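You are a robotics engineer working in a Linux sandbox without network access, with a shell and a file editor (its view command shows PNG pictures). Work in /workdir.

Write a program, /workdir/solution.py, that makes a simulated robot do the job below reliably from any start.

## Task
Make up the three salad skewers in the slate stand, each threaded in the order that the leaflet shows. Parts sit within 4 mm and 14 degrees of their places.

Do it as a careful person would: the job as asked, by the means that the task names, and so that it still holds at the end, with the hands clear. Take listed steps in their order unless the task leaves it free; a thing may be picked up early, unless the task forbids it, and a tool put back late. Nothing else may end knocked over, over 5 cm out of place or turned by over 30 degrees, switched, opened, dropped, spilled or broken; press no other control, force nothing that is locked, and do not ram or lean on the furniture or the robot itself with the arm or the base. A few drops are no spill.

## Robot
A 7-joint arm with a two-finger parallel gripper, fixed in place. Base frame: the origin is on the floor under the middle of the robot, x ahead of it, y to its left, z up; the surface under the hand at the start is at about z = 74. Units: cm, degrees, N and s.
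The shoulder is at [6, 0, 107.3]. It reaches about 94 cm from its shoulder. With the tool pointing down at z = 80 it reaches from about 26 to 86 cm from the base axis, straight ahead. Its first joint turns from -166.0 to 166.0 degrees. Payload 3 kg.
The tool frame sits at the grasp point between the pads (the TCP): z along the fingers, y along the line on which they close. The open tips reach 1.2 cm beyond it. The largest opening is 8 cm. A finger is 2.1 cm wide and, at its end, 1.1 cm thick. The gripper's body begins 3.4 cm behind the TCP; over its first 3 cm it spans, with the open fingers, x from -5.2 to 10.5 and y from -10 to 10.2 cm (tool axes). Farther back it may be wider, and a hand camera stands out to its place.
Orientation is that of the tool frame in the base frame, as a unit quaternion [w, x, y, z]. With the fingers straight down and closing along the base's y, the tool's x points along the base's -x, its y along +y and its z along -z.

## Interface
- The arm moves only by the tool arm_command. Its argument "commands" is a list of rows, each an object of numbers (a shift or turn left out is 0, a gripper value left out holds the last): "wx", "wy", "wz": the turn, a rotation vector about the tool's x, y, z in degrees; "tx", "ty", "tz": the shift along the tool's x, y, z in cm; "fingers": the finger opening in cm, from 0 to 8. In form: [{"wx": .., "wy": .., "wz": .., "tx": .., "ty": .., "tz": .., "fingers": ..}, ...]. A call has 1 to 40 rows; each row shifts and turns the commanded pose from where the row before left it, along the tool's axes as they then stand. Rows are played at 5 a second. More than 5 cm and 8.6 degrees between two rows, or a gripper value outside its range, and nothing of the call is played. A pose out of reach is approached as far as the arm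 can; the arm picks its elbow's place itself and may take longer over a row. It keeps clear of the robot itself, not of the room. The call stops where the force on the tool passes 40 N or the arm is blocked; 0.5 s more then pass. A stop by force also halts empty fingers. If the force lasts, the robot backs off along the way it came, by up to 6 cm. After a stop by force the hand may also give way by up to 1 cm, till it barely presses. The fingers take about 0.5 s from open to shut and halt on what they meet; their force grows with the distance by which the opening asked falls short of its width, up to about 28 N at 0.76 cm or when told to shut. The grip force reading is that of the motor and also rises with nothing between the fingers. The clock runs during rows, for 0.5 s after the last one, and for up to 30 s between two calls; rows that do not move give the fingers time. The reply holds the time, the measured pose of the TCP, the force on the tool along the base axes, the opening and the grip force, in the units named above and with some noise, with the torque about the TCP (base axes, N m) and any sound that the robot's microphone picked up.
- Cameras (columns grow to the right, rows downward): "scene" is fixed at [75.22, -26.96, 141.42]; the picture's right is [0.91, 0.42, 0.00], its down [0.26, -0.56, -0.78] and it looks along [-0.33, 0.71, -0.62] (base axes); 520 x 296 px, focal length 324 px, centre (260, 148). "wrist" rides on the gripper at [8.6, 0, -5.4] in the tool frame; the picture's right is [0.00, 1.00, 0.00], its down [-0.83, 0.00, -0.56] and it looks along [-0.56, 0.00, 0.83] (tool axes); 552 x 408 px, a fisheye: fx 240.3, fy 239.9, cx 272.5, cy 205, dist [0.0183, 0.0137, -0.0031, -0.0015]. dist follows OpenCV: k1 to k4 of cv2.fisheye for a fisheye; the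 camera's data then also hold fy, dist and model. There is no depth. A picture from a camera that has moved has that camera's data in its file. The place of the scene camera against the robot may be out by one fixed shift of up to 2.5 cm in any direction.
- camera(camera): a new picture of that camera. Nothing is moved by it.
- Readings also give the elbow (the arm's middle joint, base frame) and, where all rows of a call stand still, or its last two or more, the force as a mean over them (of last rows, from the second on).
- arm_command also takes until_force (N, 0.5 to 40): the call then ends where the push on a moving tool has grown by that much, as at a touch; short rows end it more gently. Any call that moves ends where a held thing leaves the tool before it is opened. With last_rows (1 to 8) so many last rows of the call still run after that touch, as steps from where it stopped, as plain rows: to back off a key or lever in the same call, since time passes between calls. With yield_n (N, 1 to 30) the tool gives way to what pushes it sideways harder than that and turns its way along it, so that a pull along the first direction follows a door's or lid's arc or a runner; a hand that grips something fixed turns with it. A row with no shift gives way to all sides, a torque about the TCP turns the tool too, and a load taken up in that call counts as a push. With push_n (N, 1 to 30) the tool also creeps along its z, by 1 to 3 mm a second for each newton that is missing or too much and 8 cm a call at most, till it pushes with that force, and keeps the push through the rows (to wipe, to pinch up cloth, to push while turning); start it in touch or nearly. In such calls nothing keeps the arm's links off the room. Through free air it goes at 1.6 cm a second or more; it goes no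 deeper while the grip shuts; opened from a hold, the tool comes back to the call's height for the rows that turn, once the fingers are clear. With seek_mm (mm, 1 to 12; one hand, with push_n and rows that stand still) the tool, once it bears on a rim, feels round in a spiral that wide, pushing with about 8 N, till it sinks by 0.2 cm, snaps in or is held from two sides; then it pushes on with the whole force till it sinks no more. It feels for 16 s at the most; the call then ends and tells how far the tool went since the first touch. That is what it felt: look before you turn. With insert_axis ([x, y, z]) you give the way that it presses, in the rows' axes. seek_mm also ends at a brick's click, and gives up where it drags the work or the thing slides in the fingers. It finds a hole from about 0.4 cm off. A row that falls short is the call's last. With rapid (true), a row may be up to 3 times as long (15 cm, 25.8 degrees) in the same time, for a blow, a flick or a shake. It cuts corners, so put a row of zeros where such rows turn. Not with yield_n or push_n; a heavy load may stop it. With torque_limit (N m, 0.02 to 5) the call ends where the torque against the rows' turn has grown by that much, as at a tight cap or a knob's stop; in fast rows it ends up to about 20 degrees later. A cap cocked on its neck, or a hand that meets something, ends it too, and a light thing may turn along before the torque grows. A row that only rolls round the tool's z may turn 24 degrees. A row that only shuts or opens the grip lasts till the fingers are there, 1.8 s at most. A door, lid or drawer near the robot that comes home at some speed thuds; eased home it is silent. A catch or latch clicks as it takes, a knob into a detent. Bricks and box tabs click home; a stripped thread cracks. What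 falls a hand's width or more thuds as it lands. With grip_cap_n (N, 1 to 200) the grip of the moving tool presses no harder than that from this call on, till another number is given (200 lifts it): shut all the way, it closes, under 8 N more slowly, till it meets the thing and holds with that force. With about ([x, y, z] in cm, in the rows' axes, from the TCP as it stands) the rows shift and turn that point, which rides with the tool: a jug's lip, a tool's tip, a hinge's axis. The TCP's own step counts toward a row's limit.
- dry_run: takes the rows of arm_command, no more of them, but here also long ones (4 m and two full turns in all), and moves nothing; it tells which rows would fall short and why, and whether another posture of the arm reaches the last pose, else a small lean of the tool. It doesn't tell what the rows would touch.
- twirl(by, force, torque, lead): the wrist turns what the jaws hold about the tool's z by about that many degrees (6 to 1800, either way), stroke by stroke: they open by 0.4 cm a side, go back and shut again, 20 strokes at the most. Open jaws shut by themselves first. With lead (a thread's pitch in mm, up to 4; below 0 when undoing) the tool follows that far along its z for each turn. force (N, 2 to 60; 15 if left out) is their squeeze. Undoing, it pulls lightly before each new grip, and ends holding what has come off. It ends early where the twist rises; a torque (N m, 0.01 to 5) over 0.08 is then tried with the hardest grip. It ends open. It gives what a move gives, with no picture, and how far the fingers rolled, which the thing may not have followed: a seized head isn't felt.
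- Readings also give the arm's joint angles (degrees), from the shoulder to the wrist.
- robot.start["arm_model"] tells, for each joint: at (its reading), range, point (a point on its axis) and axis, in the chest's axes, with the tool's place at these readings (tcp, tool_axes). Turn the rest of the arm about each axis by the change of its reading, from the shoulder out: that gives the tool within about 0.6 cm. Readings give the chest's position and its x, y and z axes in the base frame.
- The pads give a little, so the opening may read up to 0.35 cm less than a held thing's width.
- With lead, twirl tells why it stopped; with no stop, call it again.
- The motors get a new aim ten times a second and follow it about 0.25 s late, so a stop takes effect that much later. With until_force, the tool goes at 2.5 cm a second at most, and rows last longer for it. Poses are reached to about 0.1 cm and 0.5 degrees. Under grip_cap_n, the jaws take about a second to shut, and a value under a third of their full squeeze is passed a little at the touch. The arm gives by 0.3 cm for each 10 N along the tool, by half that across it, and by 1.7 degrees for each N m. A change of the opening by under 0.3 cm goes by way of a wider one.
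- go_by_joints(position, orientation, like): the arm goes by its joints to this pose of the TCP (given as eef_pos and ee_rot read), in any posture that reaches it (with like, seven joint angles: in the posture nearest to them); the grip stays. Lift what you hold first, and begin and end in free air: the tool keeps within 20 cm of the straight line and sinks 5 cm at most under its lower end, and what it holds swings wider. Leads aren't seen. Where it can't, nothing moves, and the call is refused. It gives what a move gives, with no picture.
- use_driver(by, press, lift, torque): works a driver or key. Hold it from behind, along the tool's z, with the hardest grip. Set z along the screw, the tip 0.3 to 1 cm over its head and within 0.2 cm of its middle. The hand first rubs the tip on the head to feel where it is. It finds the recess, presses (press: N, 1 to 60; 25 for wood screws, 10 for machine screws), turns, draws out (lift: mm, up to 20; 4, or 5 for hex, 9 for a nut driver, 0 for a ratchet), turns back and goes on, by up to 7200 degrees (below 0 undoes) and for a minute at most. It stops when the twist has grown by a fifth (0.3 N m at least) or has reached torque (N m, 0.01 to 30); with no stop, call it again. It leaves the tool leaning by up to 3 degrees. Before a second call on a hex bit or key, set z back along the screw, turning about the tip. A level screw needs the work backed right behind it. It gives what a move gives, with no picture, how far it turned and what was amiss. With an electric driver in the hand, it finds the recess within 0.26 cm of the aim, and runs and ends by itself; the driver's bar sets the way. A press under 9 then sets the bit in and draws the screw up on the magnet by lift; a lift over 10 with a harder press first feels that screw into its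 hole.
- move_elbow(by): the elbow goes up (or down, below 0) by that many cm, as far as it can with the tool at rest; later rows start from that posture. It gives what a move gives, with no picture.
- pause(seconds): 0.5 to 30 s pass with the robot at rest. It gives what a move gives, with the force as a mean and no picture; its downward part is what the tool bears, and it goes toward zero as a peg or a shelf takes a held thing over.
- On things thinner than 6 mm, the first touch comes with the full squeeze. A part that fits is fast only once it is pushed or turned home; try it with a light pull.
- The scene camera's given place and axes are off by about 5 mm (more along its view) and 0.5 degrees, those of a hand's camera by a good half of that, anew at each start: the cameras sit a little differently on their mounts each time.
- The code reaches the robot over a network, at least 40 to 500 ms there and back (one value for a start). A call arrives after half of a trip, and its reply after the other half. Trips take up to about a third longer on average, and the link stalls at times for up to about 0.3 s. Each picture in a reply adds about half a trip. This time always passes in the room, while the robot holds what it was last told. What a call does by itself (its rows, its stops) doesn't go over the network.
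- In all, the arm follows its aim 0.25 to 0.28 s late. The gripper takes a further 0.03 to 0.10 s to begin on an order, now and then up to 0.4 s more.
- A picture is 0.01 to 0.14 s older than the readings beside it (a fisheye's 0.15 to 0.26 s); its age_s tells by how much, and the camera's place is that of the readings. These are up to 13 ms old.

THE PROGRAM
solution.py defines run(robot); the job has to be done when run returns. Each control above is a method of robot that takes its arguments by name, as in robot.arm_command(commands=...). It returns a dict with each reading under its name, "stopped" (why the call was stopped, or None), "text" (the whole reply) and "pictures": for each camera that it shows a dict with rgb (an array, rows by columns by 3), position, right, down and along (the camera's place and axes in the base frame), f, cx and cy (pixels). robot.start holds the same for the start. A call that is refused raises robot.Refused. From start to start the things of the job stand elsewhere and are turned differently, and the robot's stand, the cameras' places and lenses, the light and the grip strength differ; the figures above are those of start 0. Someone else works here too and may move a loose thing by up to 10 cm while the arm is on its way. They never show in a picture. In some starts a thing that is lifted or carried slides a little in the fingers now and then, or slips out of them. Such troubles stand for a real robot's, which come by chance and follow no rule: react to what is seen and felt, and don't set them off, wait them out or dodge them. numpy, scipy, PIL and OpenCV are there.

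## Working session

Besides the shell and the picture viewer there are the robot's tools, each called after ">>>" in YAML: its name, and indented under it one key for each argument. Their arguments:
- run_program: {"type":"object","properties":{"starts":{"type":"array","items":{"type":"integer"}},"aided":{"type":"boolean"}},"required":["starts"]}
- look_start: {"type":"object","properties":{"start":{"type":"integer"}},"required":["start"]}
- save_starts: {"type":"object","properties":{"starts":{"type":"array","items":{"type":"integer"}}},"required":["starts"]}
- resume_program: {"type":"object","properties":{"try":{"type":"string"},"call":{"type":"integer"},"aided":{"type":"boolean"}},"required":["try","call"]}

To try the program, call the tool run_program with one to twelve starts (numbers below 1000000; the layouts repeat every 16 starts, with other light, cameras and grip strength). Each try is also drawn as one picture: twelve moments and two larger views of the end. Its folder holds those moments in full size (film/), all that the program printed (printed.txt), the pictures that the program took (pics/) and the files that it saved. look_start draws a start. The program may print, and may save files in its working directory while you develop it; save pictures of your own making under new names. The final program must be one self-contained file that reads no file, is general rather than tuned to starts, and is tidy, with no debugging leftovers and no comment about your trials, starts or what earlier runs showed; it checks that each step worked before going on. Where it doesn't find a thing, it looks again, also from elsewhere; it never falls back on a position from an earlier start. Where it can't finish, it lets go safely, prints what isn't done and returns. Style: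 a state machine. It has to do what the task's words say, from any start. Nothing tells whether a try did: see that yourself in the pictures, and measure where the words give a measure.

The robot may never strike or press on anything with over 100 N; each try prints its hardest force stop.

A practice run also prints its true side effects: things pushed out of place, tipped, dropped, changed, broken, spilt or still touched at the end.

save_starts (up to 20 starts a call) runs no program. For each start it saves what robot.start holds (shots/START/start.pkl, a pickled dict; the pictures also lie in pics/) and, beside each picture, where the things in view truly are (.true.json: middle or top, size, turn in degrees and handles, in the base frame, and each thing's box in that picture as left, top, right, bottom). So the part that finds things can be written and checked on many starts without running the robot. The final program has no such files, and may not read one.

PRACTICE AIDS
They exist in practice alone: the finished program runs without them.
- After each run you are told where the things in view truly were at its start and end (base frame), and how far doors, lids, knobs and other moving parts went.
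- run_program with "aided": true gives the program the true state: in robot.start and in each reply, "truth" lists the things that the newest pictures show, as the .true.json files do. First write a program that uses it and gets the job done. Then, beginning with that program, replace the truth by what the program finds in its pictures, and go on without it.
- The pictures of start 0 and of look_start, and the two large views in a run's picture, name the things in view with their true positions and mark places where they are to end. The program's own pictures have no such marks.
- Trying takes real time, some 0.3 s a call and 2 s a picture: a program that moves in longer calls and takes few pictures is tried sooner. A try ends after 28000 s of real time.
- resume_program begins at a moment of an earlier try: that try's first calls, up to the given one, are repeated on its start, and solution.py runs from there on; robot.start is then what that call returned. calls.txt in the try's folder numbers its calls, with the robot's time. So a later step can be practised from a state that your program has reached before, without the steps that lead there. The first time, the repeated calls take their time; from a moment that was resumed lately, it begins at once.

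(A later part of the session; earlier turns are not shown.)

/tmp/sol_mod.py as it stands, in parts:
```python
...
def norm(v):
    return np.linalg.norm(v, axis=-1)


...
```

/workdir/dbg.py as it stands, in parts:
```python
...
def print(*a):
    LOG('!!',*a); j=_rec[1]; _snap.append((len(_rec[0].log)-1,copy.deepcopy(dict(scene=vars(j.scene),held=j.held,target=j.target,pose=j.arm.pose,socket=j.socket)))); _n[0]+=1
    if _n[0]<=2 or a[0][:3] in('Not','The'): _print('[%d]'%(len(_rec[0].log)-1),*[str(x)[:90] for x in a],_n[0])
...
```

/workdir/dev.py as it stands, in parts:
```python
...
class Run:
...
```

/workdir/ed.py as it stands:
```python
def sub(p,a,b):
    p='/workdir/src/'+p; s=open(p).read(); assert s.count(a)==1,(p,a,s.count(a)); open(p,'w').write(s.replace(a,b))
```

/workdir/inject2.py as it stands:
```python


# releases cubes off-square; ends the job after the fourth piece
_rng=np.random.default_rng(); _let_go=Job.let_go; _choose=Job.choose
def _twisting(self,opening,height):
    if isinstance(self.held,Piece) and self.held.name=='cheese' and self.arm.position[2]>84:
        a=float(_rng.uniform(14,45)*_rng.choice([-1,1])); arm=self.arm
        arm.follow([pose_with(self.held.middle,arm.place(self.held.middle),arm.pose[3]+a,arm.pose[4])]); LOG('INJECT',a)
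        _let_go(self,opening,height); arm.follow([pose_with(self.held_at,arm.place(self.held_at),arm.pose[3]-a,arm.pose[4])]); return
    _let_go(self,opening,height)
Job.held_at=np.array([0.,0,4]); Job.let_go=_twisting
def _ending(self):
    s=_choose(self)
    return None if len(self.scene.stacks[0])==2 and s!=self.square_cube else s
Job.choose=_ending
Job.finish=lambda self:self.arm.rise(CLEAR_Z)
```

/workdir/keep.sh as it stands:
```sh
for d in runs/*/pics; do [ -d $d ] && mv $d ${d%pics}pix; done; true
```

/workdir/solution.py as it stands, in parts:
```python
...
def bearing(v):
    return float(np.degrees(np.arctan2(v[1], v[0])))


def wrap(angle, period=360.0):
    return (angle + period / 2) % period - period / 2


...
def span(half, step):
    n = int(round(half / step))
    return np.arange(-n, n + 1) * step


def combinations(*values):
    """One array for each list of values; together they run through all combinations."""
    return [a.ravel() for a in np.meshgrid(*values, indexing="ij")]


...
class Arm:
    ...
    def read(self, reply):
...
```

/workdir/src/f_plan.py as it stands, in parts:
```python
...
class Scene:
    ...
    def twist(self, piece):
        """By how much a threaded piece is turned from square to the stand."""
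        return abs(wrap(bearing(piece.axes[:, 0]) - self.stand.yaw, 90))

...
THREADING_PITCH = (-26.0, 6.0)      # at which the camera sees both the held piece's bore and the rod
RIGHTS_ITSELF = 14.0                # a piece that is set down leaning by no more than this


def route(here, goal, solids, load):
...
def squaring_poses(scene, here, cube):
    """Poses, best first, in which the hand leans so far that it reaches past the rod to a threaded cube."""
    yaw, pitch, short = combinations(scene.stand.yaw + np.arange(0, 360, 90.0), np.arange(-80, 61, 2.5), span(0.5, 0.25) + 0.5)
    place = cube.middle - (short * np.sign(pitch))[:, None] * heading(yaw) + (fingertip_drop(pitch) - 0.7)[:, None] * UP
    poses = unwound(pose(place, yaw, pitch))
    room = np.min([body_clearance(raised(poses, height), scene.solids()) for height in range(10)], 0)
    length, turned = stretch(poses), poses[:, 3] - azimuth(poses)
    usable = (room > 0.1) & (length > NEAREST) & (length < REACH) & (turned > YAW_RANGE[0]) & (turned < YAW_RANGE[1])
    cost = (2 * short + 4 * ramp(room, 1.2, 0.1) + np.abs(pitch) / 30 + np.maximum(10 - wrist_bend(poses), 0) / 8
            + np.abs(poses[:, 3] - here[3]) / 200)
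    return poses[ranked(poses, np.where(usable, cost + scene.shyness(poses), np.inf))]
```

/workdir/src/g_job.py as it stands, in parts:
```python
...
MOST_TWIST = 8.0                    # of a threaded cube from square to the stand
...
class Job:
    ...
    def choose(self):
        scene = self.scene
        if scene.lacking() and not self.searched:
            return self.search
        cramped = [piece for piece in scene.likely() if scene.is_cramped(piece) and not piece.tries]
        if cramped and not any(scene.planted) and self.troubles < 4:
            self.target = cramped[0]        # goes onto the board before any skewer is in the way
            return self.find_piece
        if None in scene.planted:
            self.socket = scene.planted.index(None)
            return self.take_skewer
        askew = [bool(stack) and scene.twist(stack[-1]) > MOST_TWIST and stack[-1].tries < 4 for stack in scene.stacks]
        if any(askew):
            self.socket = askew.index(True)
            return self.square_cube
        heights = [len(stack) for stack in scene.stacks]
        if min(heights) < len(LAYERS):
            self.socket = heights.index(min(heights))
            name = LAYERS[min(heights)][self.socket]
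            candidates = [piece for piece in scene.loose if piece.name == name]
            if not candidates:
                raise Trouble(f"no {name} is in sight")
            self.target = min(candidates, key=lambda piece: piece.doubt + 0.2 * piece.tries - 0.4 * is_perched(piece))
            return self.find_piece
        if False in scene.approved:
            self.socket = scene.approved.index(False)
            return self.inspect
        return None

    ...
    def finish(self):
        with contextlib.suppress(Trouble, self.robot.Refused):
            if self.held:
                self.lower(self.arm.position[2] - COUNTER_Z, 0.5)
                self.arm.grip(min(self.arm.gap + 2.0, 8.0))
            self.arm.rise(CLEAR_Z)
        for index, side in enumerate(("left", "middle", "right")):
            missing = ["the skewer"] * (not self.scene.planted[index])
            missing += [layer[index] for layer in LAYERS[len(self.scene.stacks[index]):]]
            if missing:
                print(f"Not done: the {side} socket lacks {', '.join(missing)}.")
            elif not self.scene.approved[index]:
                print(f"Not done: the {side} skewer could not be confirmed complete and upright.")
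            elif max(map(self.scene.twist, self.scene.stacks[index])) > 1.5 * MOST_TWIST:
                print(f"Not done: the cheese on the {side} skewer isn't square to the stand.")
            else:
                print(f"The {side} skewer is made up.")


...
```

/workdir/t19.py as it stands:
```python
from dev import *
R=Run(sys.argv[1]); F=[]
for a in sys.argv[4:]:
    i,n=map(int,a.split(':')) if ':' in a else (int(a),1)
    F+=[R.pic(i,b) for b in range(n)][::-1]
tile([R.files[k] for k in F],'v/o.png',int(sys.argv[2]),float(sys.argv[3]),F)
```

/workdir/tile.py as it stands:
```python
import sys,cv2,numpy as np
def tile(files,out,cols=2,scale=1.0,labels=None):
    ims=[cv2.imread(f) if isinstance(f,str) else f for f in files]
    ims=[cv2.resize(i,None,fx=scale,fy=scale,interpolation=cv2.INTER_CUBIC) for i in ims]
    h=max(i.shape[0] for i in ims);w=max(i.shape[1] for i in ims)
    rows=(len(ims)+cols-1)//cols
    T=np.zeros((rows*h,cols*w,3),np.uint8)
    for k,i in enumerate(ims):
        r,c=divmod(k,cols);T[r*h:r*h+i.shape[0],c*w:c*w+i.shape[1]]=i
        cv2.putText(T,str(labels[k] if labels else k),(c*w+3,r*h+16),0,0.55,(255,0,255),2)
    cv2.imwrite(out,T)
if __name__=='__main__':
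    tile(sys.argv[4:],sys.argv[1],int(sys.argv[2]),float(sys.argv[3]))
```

>>> run_program:
  starts: [481,483,482,487,491,485]
  aided: true

```text
start 481: the program ran to its end; ended at 666 s after 372 calls; force stops 0; side effects: none; picture: runs/042_start481/film.png
truly, at the start (base frame, cm): steel skewer middle [1.0, 75.4, 82.5], turned 64.0 degrees; steel skewer middle [2.9, 79.5, 82.5], turned 64.0 degrees; steel skewer middle [4.9, 83.5, 82.5], turned 64.0 degrees; cucumber chunk middle [33.2, 63.7, 74.7], turned 146.0 degrees; cheese cube middle [28.7, 38.7, 75.0], turned 171.0 degrees; cherry tomato middle [50.3, 40.0, 76.3], turned 110.0 degrees; carrot chunk middle [33.5, 75.4, 74.6], turned -33.0 degrees; black olive middle [41.1, 27.6, 75.0], turned -70.0 degrees; carrot chunk middle [43.5, 40.9, 75.8], turned 8.0 degrees; cherry tomato middle [40.0, 56.3, 76.3], turned -42.0 degrees; cucumber chunk middle [35.6, 42.0, 75.9], turned 125.0 degrees; black olive middle [61.1, 38.6, 76.2], turned 155.0 degrees; cheese cube middle [64.0, 51.3, 75.0], turned 92.0 degrees; cheese cube middle [57.5, 48.7, 76.2], turned -30.0 degrees; black olive middle [49.0, 58.1, 76.2], turned 115.0 degrees; carrot chunk middle [61.9, 46.7, 75.8], turned 177.0 degrees
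truly, at the end (base frame, cm): steel skewer middle [15.6, 69.3, 82.5], turned 135.0 degrees; steel skewer middle [21.3, 63.6, 82.5], turned 135.0 degrees; steel skewer middle [26.9, 58.0, 82.5], turned -45.0 degrees; cucumber chunk middle [47.6, 32.9, 75.9], turned 121.0 degrees; cheese cube middle [26.8, 58.0, 80.0], turned 134.0 degrees; cherry tomato middle [50.3, 40.0, 76.3], turned 110.0 degrees; carrot chunk middle [33.5, 75.4, 74.6], turned -33.0 degrees; black olive middle [41.1, 27.6, 75.0], turned -70.0 degrees; carrot chunk middle [21.3, 63.7, 79.6], turned -81.0 degrees; cherry tomato middle [40.0, 56.3, 76.3], turned -42.0 degrees; cucumber chunk middle [15.5, 69.3, 79.7], turned 34.0 degrees; black olive middle [61.1, 38.6, 76.2], turned 155.0 degrees; cheese cube middle [64.0, 51.3, 75.0], turned 92.0 degrees; cheese cube middle [15.5, 69.3, 81.4], turned -178.0 degrees; black olive middle [49.0, 58.1, 76.2], turned 115.0 degrees; carrot chunk middle [61.9, 46.7, 75.8], turned 177.0 degrees

start 483: the program ran to its end; ended at 585 s after 341 calls; force stops 0; side effects: none; picture: runs/042_start483/film.png
truly, at the start (base frame, cm): steel skewer middle [4.9, 76.8, 82.5], turned 42.0 degrees; steel skewer middle [8.3, 79.8, 82.5], turned 42.0 degrees; steel skewer middle [11.7, 82.8, 82.5], turned 42.0 degrees; cucumber chunk middle [65.1, 33.0, 75.9], turned 44.0 degrees; cheese cube middle [55.7, 48.9, 76.2], turned 134.0 degrees; cherry tomato middle [21.3, 53.0, 75.1], turned -166.0 degrees; carrot chunk middle [66.1, 62.4, 74.6], turned 115.0 degrees; black olive middle [41.4, 24.3, 75.0], turned 68.0 degrees; carrot chunk middle [53.4, 37.0, 75.8], turned 56.0 degrees; cherry tomato middle [40.7, 48.2, 76.3], turned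 -61.0 degrees; cucumber chunk middle [35.7, 42.8, 75.9], turned -146.0 degrees; black olive middle [37.1, 29.8, 75.0], turned -109.0 degrees; cheese cube middle [69.9, 34.3, 75.0], turned 98.0 degrees; cheese cube middle [49.2, 48.1, 76.2], turned -93.0 degrees; black olive middle [45.3, 32.2, 76.2], turned -177.0 degrees; carrot chunk middle [24.9, 46.4, 74.6], turned 104.0 degrees
truly, at the end (base frame, cm): steel skewer middle [19.2, 65.9, 82.5], turned 135.0 degrees; steel skewer middle [24.7, 60.1, 82.5], turned 134.0 degrees; steel skewer middle [30.4, 54.4, 82.5], turned -46.0 degrees; cucumber chunk middle [65.1, 33.0, 75.9], turned 44.0 degrees; cheese cube middle [19.3, 65.9, 81.4], turned 45.0 degrees; cherry tomato middle [44.3, 40.1, 76.3], turned -166.0 degrees; carrot chunk middle [66.1, 62.4, 74.6], turned 115.0 degrees; black olive middle [41.4, 24.3, 75.0], turned 68.0 degrees; carrot chunk middle [53.4, 37.0, 75.8], turned 56.0 degrees; cherry tomato middle [40.7, 48.2, 76.3], turned -61.0 degrees; cucumber chunk middle [19.1, 65.9, 79.7], turned 102.0 degrees; black olive middle [37.1, 29.8, 75.0], turned -109.0 degrees; cheese cube middle [69.9, 34.3, 75.0], turned 98.0 degrees; cheese cube middle [30.4, 54.4, 80.0], turned 135.0 degrees; black olive middle [45.3, 32.2, 76.2], turned -177.0 degrees; carrot chunk middle [24.7, 60.1, 79.6], turned 95.0 degrees
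[320] square_cube: the hand met something beside the skewer 1

start 482: the program ran to its end; ended at 765 s after 406 calls; force stops 0; side effects: none; picture: runs/042_start482/film.png
truly, at the start (base frame, cm): steel skewer middle [9.5, 71.8, 82.5], turned 11.0 degrees; steel skewer middle [13.9, 72.6, 82.5], turned 11.0 degrees; steel skewer middle [18.3, 73.5, 82.5], turned 11.0 degrees; cucumber chunk middle [54.9, 16.1, 75.9], turned 70.0 degrees; cheese cube middle [45.5, 53.5, 75.0], turned -128.0 degrees; cherry tomato middle [75.1, 35.8, 75.1], turned -163.0 degrees; carrot chunk middle [23.3, 67.8, 74.6], turned -1.0 degrees; black olive middle [14.7, 48.5, 75.0], turned 75.0 degrees; carrot chunk middle [50.9, 44.4, 75.8], turned -163.0 degrees; cherry tomato middle [37.3, 55.6, 75.1], turned 167.0 degrees; cucumber chunk middle [35.3, 33.2, 75.9], turned -160.0 degrees; black olive middle [60.2, 44.8, 76.2], turned -57.0 degrees; cheese cube middle [65.1, 33.1, 76.2], turned -140.0 degrees; cheese cube middle [43.2, 49.3, 75.0], turned 172.0 degrees; black olive middle [25.7, 32.5, 75.0], turned 118.0 degrees; carrot chunk middle [38.2, 23.4, 75.3], turned 126.0 degrees
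truly, at the end (base frame, cm): steel skewer middle [19.1, 58.7, 82.5], turned -45.0 degrees; steel skewer middle [24.7, 53.0, 82.5], turned -45.0 degrees; steel skewer middle [30.4, 47.3, 82.5], turned -45.0 degrees; cucumber chunk middle [54.9, 16.1, 75.9], turned 70.0 degrees; cheese cube middle [45.5, 53.5, 75.0], turned -128.0 degrees; cherry tomato middle [75.1, 35.8, 75.1], turned -163.0 degrees; carrot chunk middle [23.3, 67.8, 74.6], turned -1.0 degrees; black olive middle [14.7, 48.5, 75.0], turned 75.0 degrees; carrot chunk middle [50.9, 44.4, 75.8], turned -163.0 degrees; cherry tomato middle [37.3, 55.6, 75.1], turned 167.0 degrees; cucumber chunk middle [19.1, 58.8, 79.7], turned -95.0 degrees; black olive middle [60.2, 44.8, 76.2], turned -57.0 degrees; cheese cube middle [30.5, 47.3, 80.0], turned -4.0 degrees; cheese cube middle [19.0, 58.7, 81.4], turned 93.0 degrees; black olive middle [25.7, 32.5, 75.0], turned 118.0 degrees; carrot chunk middle [24.7, 53.0, 79.6], turned -149.0 degrees

start 487: the program ran to its end; ended at 708 s after 373 calls; force stops 0; side effects: none; picture: runs/042_start487/film.png
truly, at the start (base frame, cm): steel skewer middle [44.8, 59.3, 82.5], turned 16.0 degrees; steel skewer middle [49.2, 60.5, 82.5], turned 16.0 degrees; steel skewer middle [53.5, 61.7, 82.5], turned 16.0 degrees; cucumber chunk middle [61.7, 9.0, 75.9], turned 167.0 degrees; cheese cube middle [54.8, 32.3, 75.0], turned 61.0 degrees; cherry tomato middle [34.8, 26.7, 75.1], turned -65.0 degrees; carrot chunk middle [43.2, -17.2, 75.8], turned 130.0 degrees; black olive middle [57.8, -11.4, 76.2], turned 32.0 degrees; carrot chunk middle [36.2, -16.5, 75.8], turned 51.0 degrees; cherry tomato middle [38.8, -6.9, 76.3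], turned 18.0 degrees; cucumber chunk middle [67.2, -12.8, 74.7], turned 78.0 degrees; black olive middle [46.1, -10.9, 76.2], turned -100.0 degrees; cheese cube middle [34.2, 22.1, 75.0], turned -164.0 degrees; cheese cube middle [50.0, -7.1, 76.2], turned 115.0 degrees; black olive middle [53.5, -14.1, 76.2], turned -73.0 degrees; carrot chunk middle [57.9, 16.6, 74.6], turned -113.0 degrees
truly, at the end (base frame, cm): steel skewer middle [45.0, 43.0, 82.5], turned 90.0 degrees; steel skewer middle [45.0, 35.0, 82.5], turned 90.0 degrees; steel skewer middle [45.0, 27.0, 82.5], turned -90.0 degrees; cucumber chunk middle [45.0, 42.9, 79.7], turned 76.0 degrees; cheese cube middle [54.8, 32.3, 75.0], turned 61.0 degrees; cherry tomato middle [34.8, 26.7, 75.1], turned -65.0 degrees; carrot chunk middle [45.0, 35.1, 79.6], turned -5.0 degrees; black olive middle [57.8, -11.4, 76.2], turned 32.0 degrees; carrot chunk middle [36.2, -16.5, 75.8], turned 51.0 degrees; cherry tomato middle [38.8, -6.9, 76.3], turned 18.0 degrees; cucumber chunk middle [67.2, -12.8, 74.7], turned 78.0 degrees; black olive middle [46.1, -10.9, 76.2], turned -100.0 degrees; cheese cube middle [45.0, 26.9, 80.0], turned 48.0 degrees; cheese cube middle [44.9, 43.0, 81.4], turned 44.0 degrees; black olive middle [53.5, -14.1, 76.2], turned -73.0 degrees; carrot chunk middle [57.9, 16.6, 74.6], turned -113.0 degrees

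start 491: the program ran to its end; ended at 580 s after 340 calls; force stops 0; side effects: none; picture: runs/042_start491/film.png
truly, at the start (base frame, cm): steel skewer middle [11.9, 69.3, 82.5], turned 79.0 degrees; steel skewer middle [12.7, 73.7, 82.5], turned 79.0 degrees; steel skewer middle [13.6, 78.1, 82.5], turned 79.0 degrees; cucumber chunk middle [43.9, 58.3, 74.7], turned -47.0 degrees; cheese cube middle [53.7, 52.3, 76.2], turned -137.0 degrees; cherry tomato middle [68.1, 20.3, 75.2], turned -85.0 degrees; carrot chunk middle [67.7, 30.1, 75.8], turned 178.0 degrees; black olive middle [55.0, 32.1, 76.2], turned 140.0 degrees; carrot chunk middle [59.5, 16.0, 74.6], turned 33.0 degrees; cherry tomato middle [50.4, 59.6, 75.1], turned 156.0 degrees; cucumber chunk middle [62.8, 43.0, 75.9], turned -136.0 degrees; black olive middle [78.3, 44.0, 75.0], turned -132.0 degrees; cheese cube middle [51.1, 48.4, 76.2], turned 50.0 degrees; cheese cube middle [60.3, 27.1, 76.2], turned -2.0 degrees; black olive middle [75.0, 33.7, 75.0], turned -116.0 degrees; carrot chunk middle [60.2, 54.4, 75.8], turned -40.0 degrees
truly, at the end (base frame, cm): steel skewer middle [26.2, 65.7, 82.5], turned 135.0 degrees; steel skewer middle [31.8, 60.1, 82.5], turned 135.0 degrees; steel skewer middle [37.5, 54.5, 82.5], turned 135.0 degrees; cucumber chunk middle [44.3, 39.9, 75.9], turned -53.0 degrees; cheese cube middle [53.7, 52.3, 76.2], turned -137.0 degrees; cherry tomato middle [68.1, 20.3, 75.2], turned -85.0 degrees; carrot chunk middle [31.8, 60.0, 79.6], turned 78.0 degrees; black olive middle [55.0, 32.1, 76.2], turned 140.0 degrees; carrot chunk middle [59.5, 16.0, 74.6], turned 33.0 degrees; cherry tomato middle [50.4, 59.6, 75.1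], turned 156.0 degrees; cucumber chunk middle [62.8, 43.0, 75.9], turned -136.0 degrees; black olive middle [78.3, 44.0, 75.0], turned -132.0 degrees; cheese cube middle [26.2, 65.7, 81.4], turned 8.0 degrees; cheese cube middle [37.4, 54.5, 80.0], turned 44.0 degrees; black olive middle [75.0, 33.7, 75.0], turned -116.0 degrees; carrot chunk middle [60.2, 54.4, 75.8], turned -40.0 degrees

start 485: the program ran to its end; ended at 599 s after 327 calls; force stops 0; side effects: none; picture: runs/042_start485/film.png
truly, at the start (base frame, cm): steel skewer middle [1.5, 71.5, 82.5], turned 31.0 degrees; steel skewer middle [5.3, 73.8, 82.5], turned 31.0 degrees; steel skewer middle [9.2, 76.0, 82.5], turned 31.0 degrees; cucumber chunk middle [70.6, 34.5, 74.7], turned 124.0 degrees; cheese cube middle [52.2, 20.2, 76.2], turned 103.0 degrees; cherry tomato middle [68.1, 40.4, 75.1], turned -107.0 degrees; carrot chunk middle [57.3, 27.7, 75.8], turned -88.0 degrees; black olive middle [35.5, 37.9, 76.2], turned -29.0 degrees; carrot chunk middle [45.1, 30.3, 75.8], turned 141.0 degrees; cherry tomato middle [46.1, 54.9, 76.3], turned 13.0 degrees; cucumber chunk middle [64.6, 49.5, 74.7], turned 40.0 degrees; black olive middle [42.8, 16.8, 74.9], turned 132.0 degrees; cheese cube middle [39.0, 20.6, 75.0], turned 53.0 degrees; cheese cube middle [54.4, 47.3, 76.2], turned -129.0 degrees; black olive middle [34.2, 48.1, 75.0], turned 179.0 degrees; carrot chunk middle [63.1, 57.0, 74.6], turned 165.0 degrees
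truly, at the end (base frame, cm): steel skewer middle [15.6, 62.2, 82.5], turned -45.0 degrees; steel skewer middle [21.2, 56.6, 82.5], turned 135.0 degrees; steel skewer middle [26.9, 50.9, 82.5], turned 135.0 degrees; cucumber chunk middle [70.6, 34.5, 74.7], turned 124.0 degrees; cheese cube middle [15.6, 62.2, 81.4], turned 135.0 degrees; cherry tomato middle [68.1, 40.4, 75.1], turned -107.0 degrees; carrot chunk middle [21.2, 56.5, 79.6], turned 2.0 degrees; black olive middle [35.5, 37.9, 76.2], turned -29.0 degrees; carrot chunk middle [45.1, 30.3, 75.8], turned 141.0 degrees; cherry tomato middle [46.1, 54.9, 76.3], turned 13.0 degrees; cucumber chunk middle [15.5, 62.2, 79.7], turned 128.0 degrees; black olive middle [42.8, 16.8, 74.9], turned 132.0 degrees; cheese cube middle [26.8, 50.9, 80.0], turned 45.0 degrees; cheese cube middle [54.4, 47.3, 76.2], turned -129.0 degrees; black olive middle [53.1, 34.8, 76.2], turned 177.0 degrees; carrot chunk middle [63.1, 57.0, 74.6], turned 165.0 degrees
```

```bash
cd /workdir; sh keep.sh; for s in 481 483 482 487 491 485; do echo == $s; grep -E "INJECT|twist|square|pinched|!!" runs/042_start$s/dbg.txt | grep -v "twist 0.00" | cut -c1-190; done
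```

```text
== 481
[265 p52] INJECT 33.71
[269 p53] twist 32.78
[271 p53] square [ 27.52  57.39  80.88 135.15  50.  ] [ 0.71 -0.71  0.88] 8.71 [  11.2   32.1   53.2  120.7   43.5   34.8 -113.5]
[274 p54] pinched 1.99 [  17.    48.6   47.   117.3   41.1   25.1 -122. ] 
[283 p56] squared 2.22
[305 p61] INJECT -42.60
[309 p62] twist 43.33
[311 p62] square [15.26 69.16 82.21 45.15 60.  ] [-0.18 -0.18  0.81] -31.56 [  26.    65.3   74.6  115.1 -135.1   78.   109.8]
[314 p63] pinched 2.77 [  31.9   71.9   64.5  111.1 -143.6   76.8  116.4] 
[324 p65] squared 42.78
[326 p65] square [15.3  69.16 82.21 45.15 60.  ] [-0.18 -0.18  0.81] -31.58 [  25.5   67.2   75.7  115.2 -136.2   79.1  108.5]
[329 p66] pinched 2.77 [  30.7   74.3   66.2  111.2 -145.1   78.1  114.4] 
[339 p68] squared 45.00
[341 p68] square [15.26 69.17 82.21 45.15 60.  ] [-0.18 -0.18  0.81] -31.54 [  24.9   67.9   76.4  115.7 -136.6   79.7  108.6]
[346 p69] pinched 2.77 [  30.6   74.9   66.3  110.8 -145.6   78.1  114.6] 
[356 p71] squared 45.00
[358 p71] square [15.29 69.19 82.21 45.15 60.  ] [-0.18 -0.18  0.81] -31.53 [  25.5   67.4   76.   115.2 -136.    79.6  108.8]
[361 p72] pinched 2.78 [  31.1   74.4   65.9  110.6 -144.9   78.   115. ] 
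[371 p74] squared 45.00
== 483
[254 p52] INJECT 41.66
[258 p53] twist 33.33
[260 p53] square [ 30.64  54.08  80.86 134.94  52.5 ] [ 0.18 -0.18  0.86] 13.03 [  -3.8   38.6   63.1  123.9   34.1   34.  -111.9]
[263 p54] pinched 2.71 [   3.9   53.7   53.5  120.3   29.3   25.4 -118.6] 
[272 p56] squared 33.89
[274 p56] square [ 30.64  54.11  80.86 134.94  52.5 ] [ 0.18 -0.18  0.86] 13.03 [   3.2   32.2   55.6  122.6   44.3   38.4 -118.1]
[277 p57] pinched 1.95 [  10.6   48.9   47.5  118.8   41.4   28.8 -126.5] 
[286 p59] squared 0.56
[311 p64] INJECT -22.33
[315 p65] twist 23.89
[317 p65] square [18.41 65.   82.25 44.94 55.  ] [-0.71 -0.71  0.85] -31.29 [142.6  52.9 -72.4 120.3 -59.   -8.6 116.4]
[320 p65] !! square_cube: the hand met something beside the skewer
[326 p65] square [ 18.94  65.53  82.1  224.94 -70.  ] [-0.18 -0.18  0.7 ] -52.13 [  90.4   25.    -5.7  118.  -120.8   43.5  -32. ]
[330 p66] pinched 1.95 [  90.7   38.7   -5.2  113.3 -126.4   48.4  -21.5] 
[340 p68] squared 1.67
== 482
[257 p53] INJECT 40.53
[261 p54] twist 41.11
[263 p54] square [ 30.84  47.84  80.7   45.01 -70.  ] [0.35 0.35 0.7 ] 126.49 [ 45.6  59.6  19.6  58.2   5.2 131.2  22.9]
[267 p55] pinched 2.77 [ 47.5  72.   17.8  52.6   1.9 124.6  19.7] 
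[276 p57] squared 41.11
[279 p57] square [ 30.83  47.83  80.7   45.01 -70.  ] [0.35 0.35 0.7 ] 126.44 [ 43.4  60.5  23.2  57.9   3.4 131.4  24.6]
[283 p58] pinched 2.79 [ 46.2  73.3  20.9  51.1   0.  125.5  21.4] 
[292 p60] squared 41.11
[295 p60] square [ 30.8   47.77  80.7   45.01 -70.  ] [0.35 0.35 0.7 ] 126.19 [ 41.8  60.9  26.3  58.5   1.9 131.1  25.8]
[298 p61] pinched 2.76 [ 44.8  73.8  23.5  51.9  -1.9 124.9  22. ] 
[308 p63] squared 41.11
[310 p63] square [ 30.8   47.8   80.7   45.01 -70.  ] [0.35 0.35 0.7 ] 126.29 [ 45.1  59.5  20.3  58.4   4.9 131.3  23.4]
[313 p64] pinched 2.78 [ 47.4  73.   18.3  51.2   1.5 125.2  20.1] 
[322 p66] squared 41.67
[347 p71] INJECT -42.12
[351 p72] twist 42.22
[353 p72] square [ 19.08  58.61  82.06 135.01 -72.5 ] [0.   0.   0.66] 115.20 [ 92.8  54.4   0.3  67.8 -45.6 116.  -39.2]
[357 p73] pinched 2.79 [ 92.2  66.2   0.6  62.2 -44.4 111.5 -34.6] 
[365 p75] squared 42.22
[367 p75] square [ 19.    58.51  82.06 135.01 -72.5 ] [0.   0.   0.66] 115.01 [ 91.4  54.1   2.4  68.4 -46.8 116.4 -38.3]
[370 p76] pinched 2.78 [ 91.1  66.3   2.5  62.1 -45.6 112.2 -33.9] 
[378 p78] squared 43.89
[380 p78] square [ 18.87  58.47  82.06 135.01 -72.5 ] [0.   0.   0.66] 114.96 [ 89.2  54.4   6.   68.1 -48.7 117.7 -37.4]
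[383 p79] pinched 2.78 [ 89.1  66.    5.7  62.4 -47.8 113.2 -33.2] 
[391 p81] squared 42.78
[393 p81] square [ 19.01  58.58  82.06 135.01 -72.5 ] [0.   0.   0.66] 115.17 [ 87.7  54.9   8.2  67.4 -50.3 118.8 -36.6]
[397 p82] pinched 2.77 [ 88.1  66.9   7.6  60.9 -49.5 114.6 -32.6] 
[405 p84] squared 42.78
== 487
[229 p48] INJECT -42.83
[233 p49] twist 44.44
[236 p49] square [ 45.68  26.93  80.85 180.01  55.  ] [0.75 0.   0.85] 88.85 [   2.1   32.4   26.2  102.    11.3   97.5 -152.5]
[239 p50] pinched 2.80 [   4.2   45.5   23.9  100.6    6.8   86.6 -154. ] 
[248 p52] squared 43.89
[250 p52] square [ 45.72  26.93  80.85 180.01  55.  ] [0.75 0.   0.85] 88.89 [  20.4   29.9    5.2  101.5   19.    99.9 -159.8]
[253 p53] pinched 2.78 [  21.3   42.5    4.5  100.    18.3   89.1 -163.2] 
[261 p55] squared 42.78
[263 p55] square [ 45.7   26.92  80.85 180.01  55.  ] [0.75 0.   0.85] 88.86 [  26.9   30.1   -2.2  100.9   21.4  101.1 -161.5]
[267 p56] pinched 2.76 [  27.    42.5   -1.9   99.8   21.6   90.4 -165.4] 
[275 p58] squared 41.67
[277 p58] square [ 45.7   26.9   80.85 180.01  55.  ] [0.75 0.   0.85] 88.86 [  34.7   30.3  -11.1  101.    24.1  102.1 -164.3]
[281 p59] pinched 2.78 [  33.7   42.9   -9.5   99.6   25.5   91.8 -168.5] 
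[289 p61] squared 42.22
[312 p66] INJECT 43.57
[316 p67] twist 44.44
[318 p67] square [ 44.91  43.18  82.1   90.01 -70.  ] [-0.    0.25  0.7 ] 122.17 [ 53.2  59.1  12.9  58.1 -42.4 128.3 -28.3]
[321 p68] pinched 2.78 [ 54.3  71.2  11.5  51.3 -41.5 123.2 -25.6] 
[329 p70] squared 44.44
[331 p70] square [ 44.94  43.19  82.1   90.01 -70.  ] [-0.    0.25  0.7 ] 122.25 [ 52.5  59.5  14.3  57.5 -43.3 128.9 -28.1]
[334 p71] pinched 2.81 [ 53.8  71.8  12.7  50.3 -42.5 124.  -25.6] 
[343 p73] squared 44.44
[345 p73] square [ 44.92  43.19  82.1   90.01 -70.  ] [-0.    0.25  0.7 ] 122.21 [ 50.8  60.   17.5  57.2 -45.  129.9 -26.9]
[348 p74] pinched 2.81 [ 52.4  71.9  15.5  50.6 -44.6 124.5 -24.6] 
[357 p76] squared 44.44
[359 p76] square [ 44.93  43.18  82.1   90.01 -70.  ] [-0.    0.25  0.7 ] 122.21 [ 48.7  60.6  21.2  57.4 -47.3 130.8 -26.2]
[363 p77] pinched 2.73 [ 51.   72.9  18.7  49.6 -47.  125.8 -24.3] 
[372 p79] squared 45.00
== 491
[228 p51] INJECT 22.44
[232 p52] twist 25.00
[234 p52] square [ 38.14  53.56  80.88 135.15  50.  ] [ 0.71 -0.71  0.88] 27.44 [   2.    37.3   52.   113.7   31.9   43.5 -111.9]
[238 p53] pinched 1.97 [   8.    51.7   45.1  110.4   28.6   35.2 -118.5] 
[247 p55] squared 1.67
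[271 p60] INJECT -38.07
[275 p61] twist 37.78
[277 p61] square [26.02 65.47 82.21 45.15 60.  ] [-0.18 -0.18  0.81] -39.86 [135.9  62.2 -71.1 122.5 -23.4 -19.8  86.1]
[280 p62] pinched 2.77 [133.1  78.1 -64.9 117.6 -11.8 -23.8  89.2] 
[290 p64] squared 40.00
[293 p64] square [26.02 65.45 82.21 45.15 60.  ] [-0.18 -0.18  0.81] -39.89 [131.9  54.9 -57.8 123.6  15.3 -20.   44.3]
[297 p65] pinched 2.72 [127.2  68.9 -50.5 116.9  21.5 -24.6  48.7] 
[307 p67] squared 36.11
[310 p67] square [25.99 65.5  82.21 45.15 60.  ] [-0.18 -0.18  0.81] -39.82 [133.3  56.9 -61.8 123.8   4.3 -19.5  56.3]
[313 p68] pinched 2.73 [128.7  71.5 -54.6 117.4  11.9 -24.1  60.3] 
[323 p70] squared 38.33
[326 p70] square [26.06 65.38 82.21 45.15 60.  ] [-0.18 -0.18  0.81] -39.99 [133.8  57.2 -62.9 124.    1.4 -19.2  59.2]
[329 p71] pinched 2.75 [129.3  72.  -55.8 117.6   9.4 -23.8  63.2] 
[339 p73] squared 37.22
== 485
[263 p54] INJECT 14.15
[267 p55] twist 14.44
[269 p55] square [ 27.44  51.45  80.85 224.81  55.  ] [0.53 0.53 0.85] 105.02 [  59.3   47.1    2.9   71.6   13.8  114.6 -163. ]
[272 p56] pinched 1.95 [  59.7   58.4    2.7   69.8   12.8  105.3 -165.3] 
[280 p58] squared 0.00
[308 p63] INJECT 15.87
[312 p64] twist 16.67
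[314 p64] square [ 15.16  62.67  82.19 134.81 -62.5 ] [-0.53  0.53  0.79] 113.51 [ 93.4  58.5   2.4  56.  -41.  115.8 -39.6]
[318 p65] pinched 1.97 [ 93.3  71.1   2.4  48.5 -40.  111.7 -36.4] 
[326 p67] squared 1.11
```

```bash
cd /workdir; python - <<'E'
from dev import *
R=Run('042_start483')
for i in range(316,326):
    n,k,rep=R.L[i]
    if n=='arm_command': print(i,len(k['commands']),k.get('until_force'),np.array(rep['eef_pos']),np.array(rep['wrist_force']),np.array(rep['torque']),np.array(rep['joint angles']),rep['stopped'])
    else: print(i,n,str(rep.get('text'))[:200])
for r in ('481','483','482','487','491','485'):
    R=Run('042_start'+r); print(r,max((norm(np.array(rep['wrist_force'])),i) for i,(n,k,rep) in enumerate(R.L) if 'wrist_force' in rep and i>225))
E
python t19.py 042_start481 3 1.0 274 314 283; cp v/o.png v/a.png;python t19.py 042_start483 3 1.0 263 277 330; cp v/o.png v/b.png; python -c "
import cv2,numpy as np;cv2.imwrite('v/o.png',np.vstack([cv2.imread('v/a.png'),cv2.imread('v/b.png')]))"
```

```text
316 dry_run every row is in reach
317 16 None [18.37 64.9  92.93] [ 0.1 -0.5 -0.4] [-0.03 -0.01 -0.04] [142.6  52.9 -72.4 120.3 -59.   -8.6 116.4] None
318 1 None [18.52 65.08 92.93] [ 0.  -0.6  0.3] [0.01 0.03 0.03] [142.1  52.8 -72.1 119.9 -59.   -8.4 116.1] None
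319 1 None [18.37 65.   92.81] [-0.6  0.5  0.9] [ 0.03  0.04 -0.01] [142.4  53.1 -72.3 120.1 -58.9  -8.6 116.3] None
320 27 2.5 [18.44 64.99 91.82] [ 1.2 -0.3  0.5] [0.   0.   0.02] [142.3  55.5 -72.4 119.9 -57.9 -10.  117.2] None
321 5 None [18.43 64.99 91.82] [-0.6  0.1  0.3] [0.   0.   0.02] [142.3  55.5 -72.4 119.9 -57.9 -10.  117.2] None
322 2 None [18.39 64.89 93.99] [0.1 0.2 0.1] [ 0.01 -0.02  0.01] [142.7  50.4 -72.4 120.7 -59.1  -7.2 114.4] None
323 move_elbow clock: 544.2
eef_pos: [18.39, 64.9, 94.01]
ee_rot: [0.427, -0.34, 0.819, 0.176]
wrist_force: [-1.0, 0.5, 1.1]
torque: [0.0, -0.01, -0.01]
finger_gap: 4.45
grip_force: 0.1
joint angles: [142.8, 50.4, -
324 dry_run every row is in reach
325 40 None [18.88 65.59 94.1 ] [ 0.3 -0.3  0. ] [-0.04  0.03  0.02] [  67.5   23.1   12.5  113.8  -46.2   27.3 -108.4] None
481 (np.float64(3.407345007480164), 241)
483 (np.float64(1.5684387141358123), 323)
482 (np.float64(1.752141546793523), 355)
487 (np.float64(1.7088007490635062), 347)
491 (np.float64(1.532970971675589), 259)
485 (np.float64(1.6522711641858308), 273)
```

View /workdir/v/o.png

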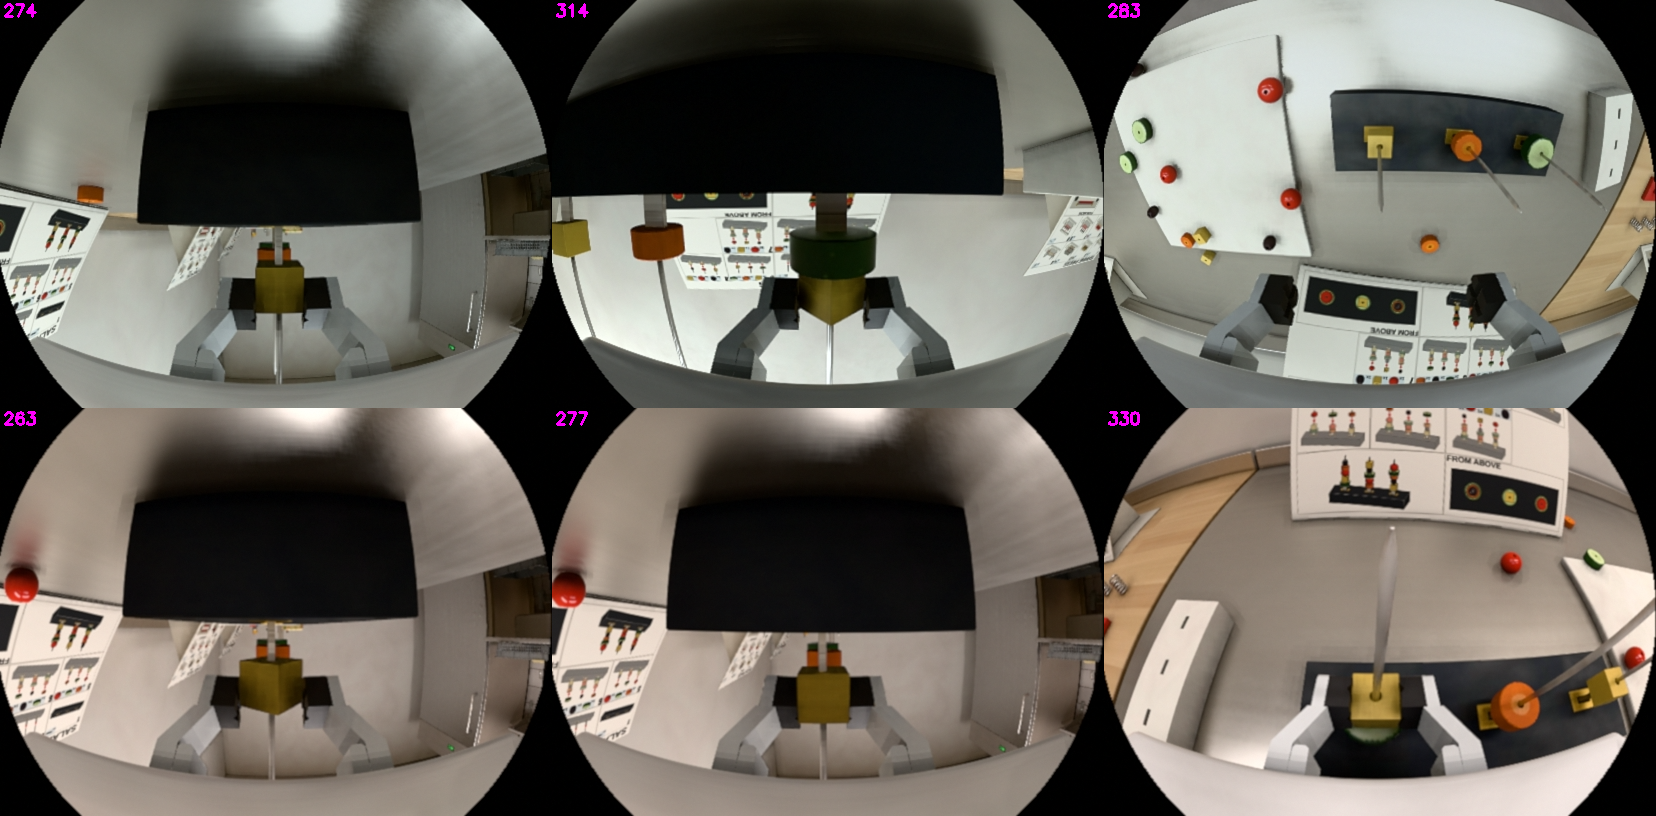

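```bash
cd /workdir; python - <<'E'
from dev import *
R=Run('042_start483'); print(R.L[320][2]['text'][-330:])
from ed import sub
sub('f_plan.py','''        return abs(wrap(bearing(piece.axes[:, 0]) - self.stand.yaw, 90))''','''        return wrap(bearing(piece.axes[:, 0]) - self.stand.yaw, 90)''')
sub('f_plan.py','''    yaw, pitch, short = combinations(scene.stand.yaw + np.arange(0, 360, 90.0), np.arange(-80, 61, 2.5), span(0.5, 0.25) + 0.5)
''','''    twist = scene.twist(cube)
    aim = scene.stand.yaw + (twist / 2 if abs(twist) > PINCH_TURNS else 0)
    yaw, pitch, short = combinations(aim + np.arange(0, 360, 90), np.arange(-80, 61, 2.5), np.linspace(0, 1, 5))
''')
sub('f_plan.py','''RIGHTS_ITSELF = 14.0                # a piece that is set down leaning by no more than this
''','''RIGHTS_ITSELF = 14.0                # a piece that is set down leaning by no more than this
PINCH_TURNS = 26.0                  # a cube that is askew to the pads by no more than this
''')
sub('g_job.py','''        askew = [bool(stack) and scene.twist(stack[-1]) > MOST_TWIST and stack[-1].tries < 4 for stack in scene.stacks]
        if any(askew):
            self.socket = askew.index(True)
            return self.square_cube
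''','''        last = scene.stacks[self.socket][-1:]
        if last and abs(scene.twist(last[0])) > MOST_TWIST and last[0].tries < 5:
            return self.square_cube
''')
sub('g_job.py','''max(map(self.scene.twist, self.scene.stacks[index])) > 1.5 * MOST_TWIST''','''any(abs(self.scene.twist(piece)) > 1.5 * MOST_TWIST for piece in self.scene.stacks[index])''')
E
sed -i 's/uniform(14,45)/uniform(20,45)/' inject2.py; sh mk.sh dbg.py inject2.py; python -c "import ast;ast.parse(open('solution.py').read())"
```

```text
 117.2]
elbow: [-10.93, 23.09, 123.28]
out of reach, approached as far as the arm can: row 4 (row 4: the arm would meet the robot's body; short by 0.4 cm and 0.0 degrees)
joints allow a turn about the tool's z of: [0.0, -350.0]
chest position: [-0.01, -0.01, 107.29]
chest axes: [[1.0, 0.0, 0.0], [0.0, 1.0, 0.0], [0.0, 0.0, 1.0]]
```

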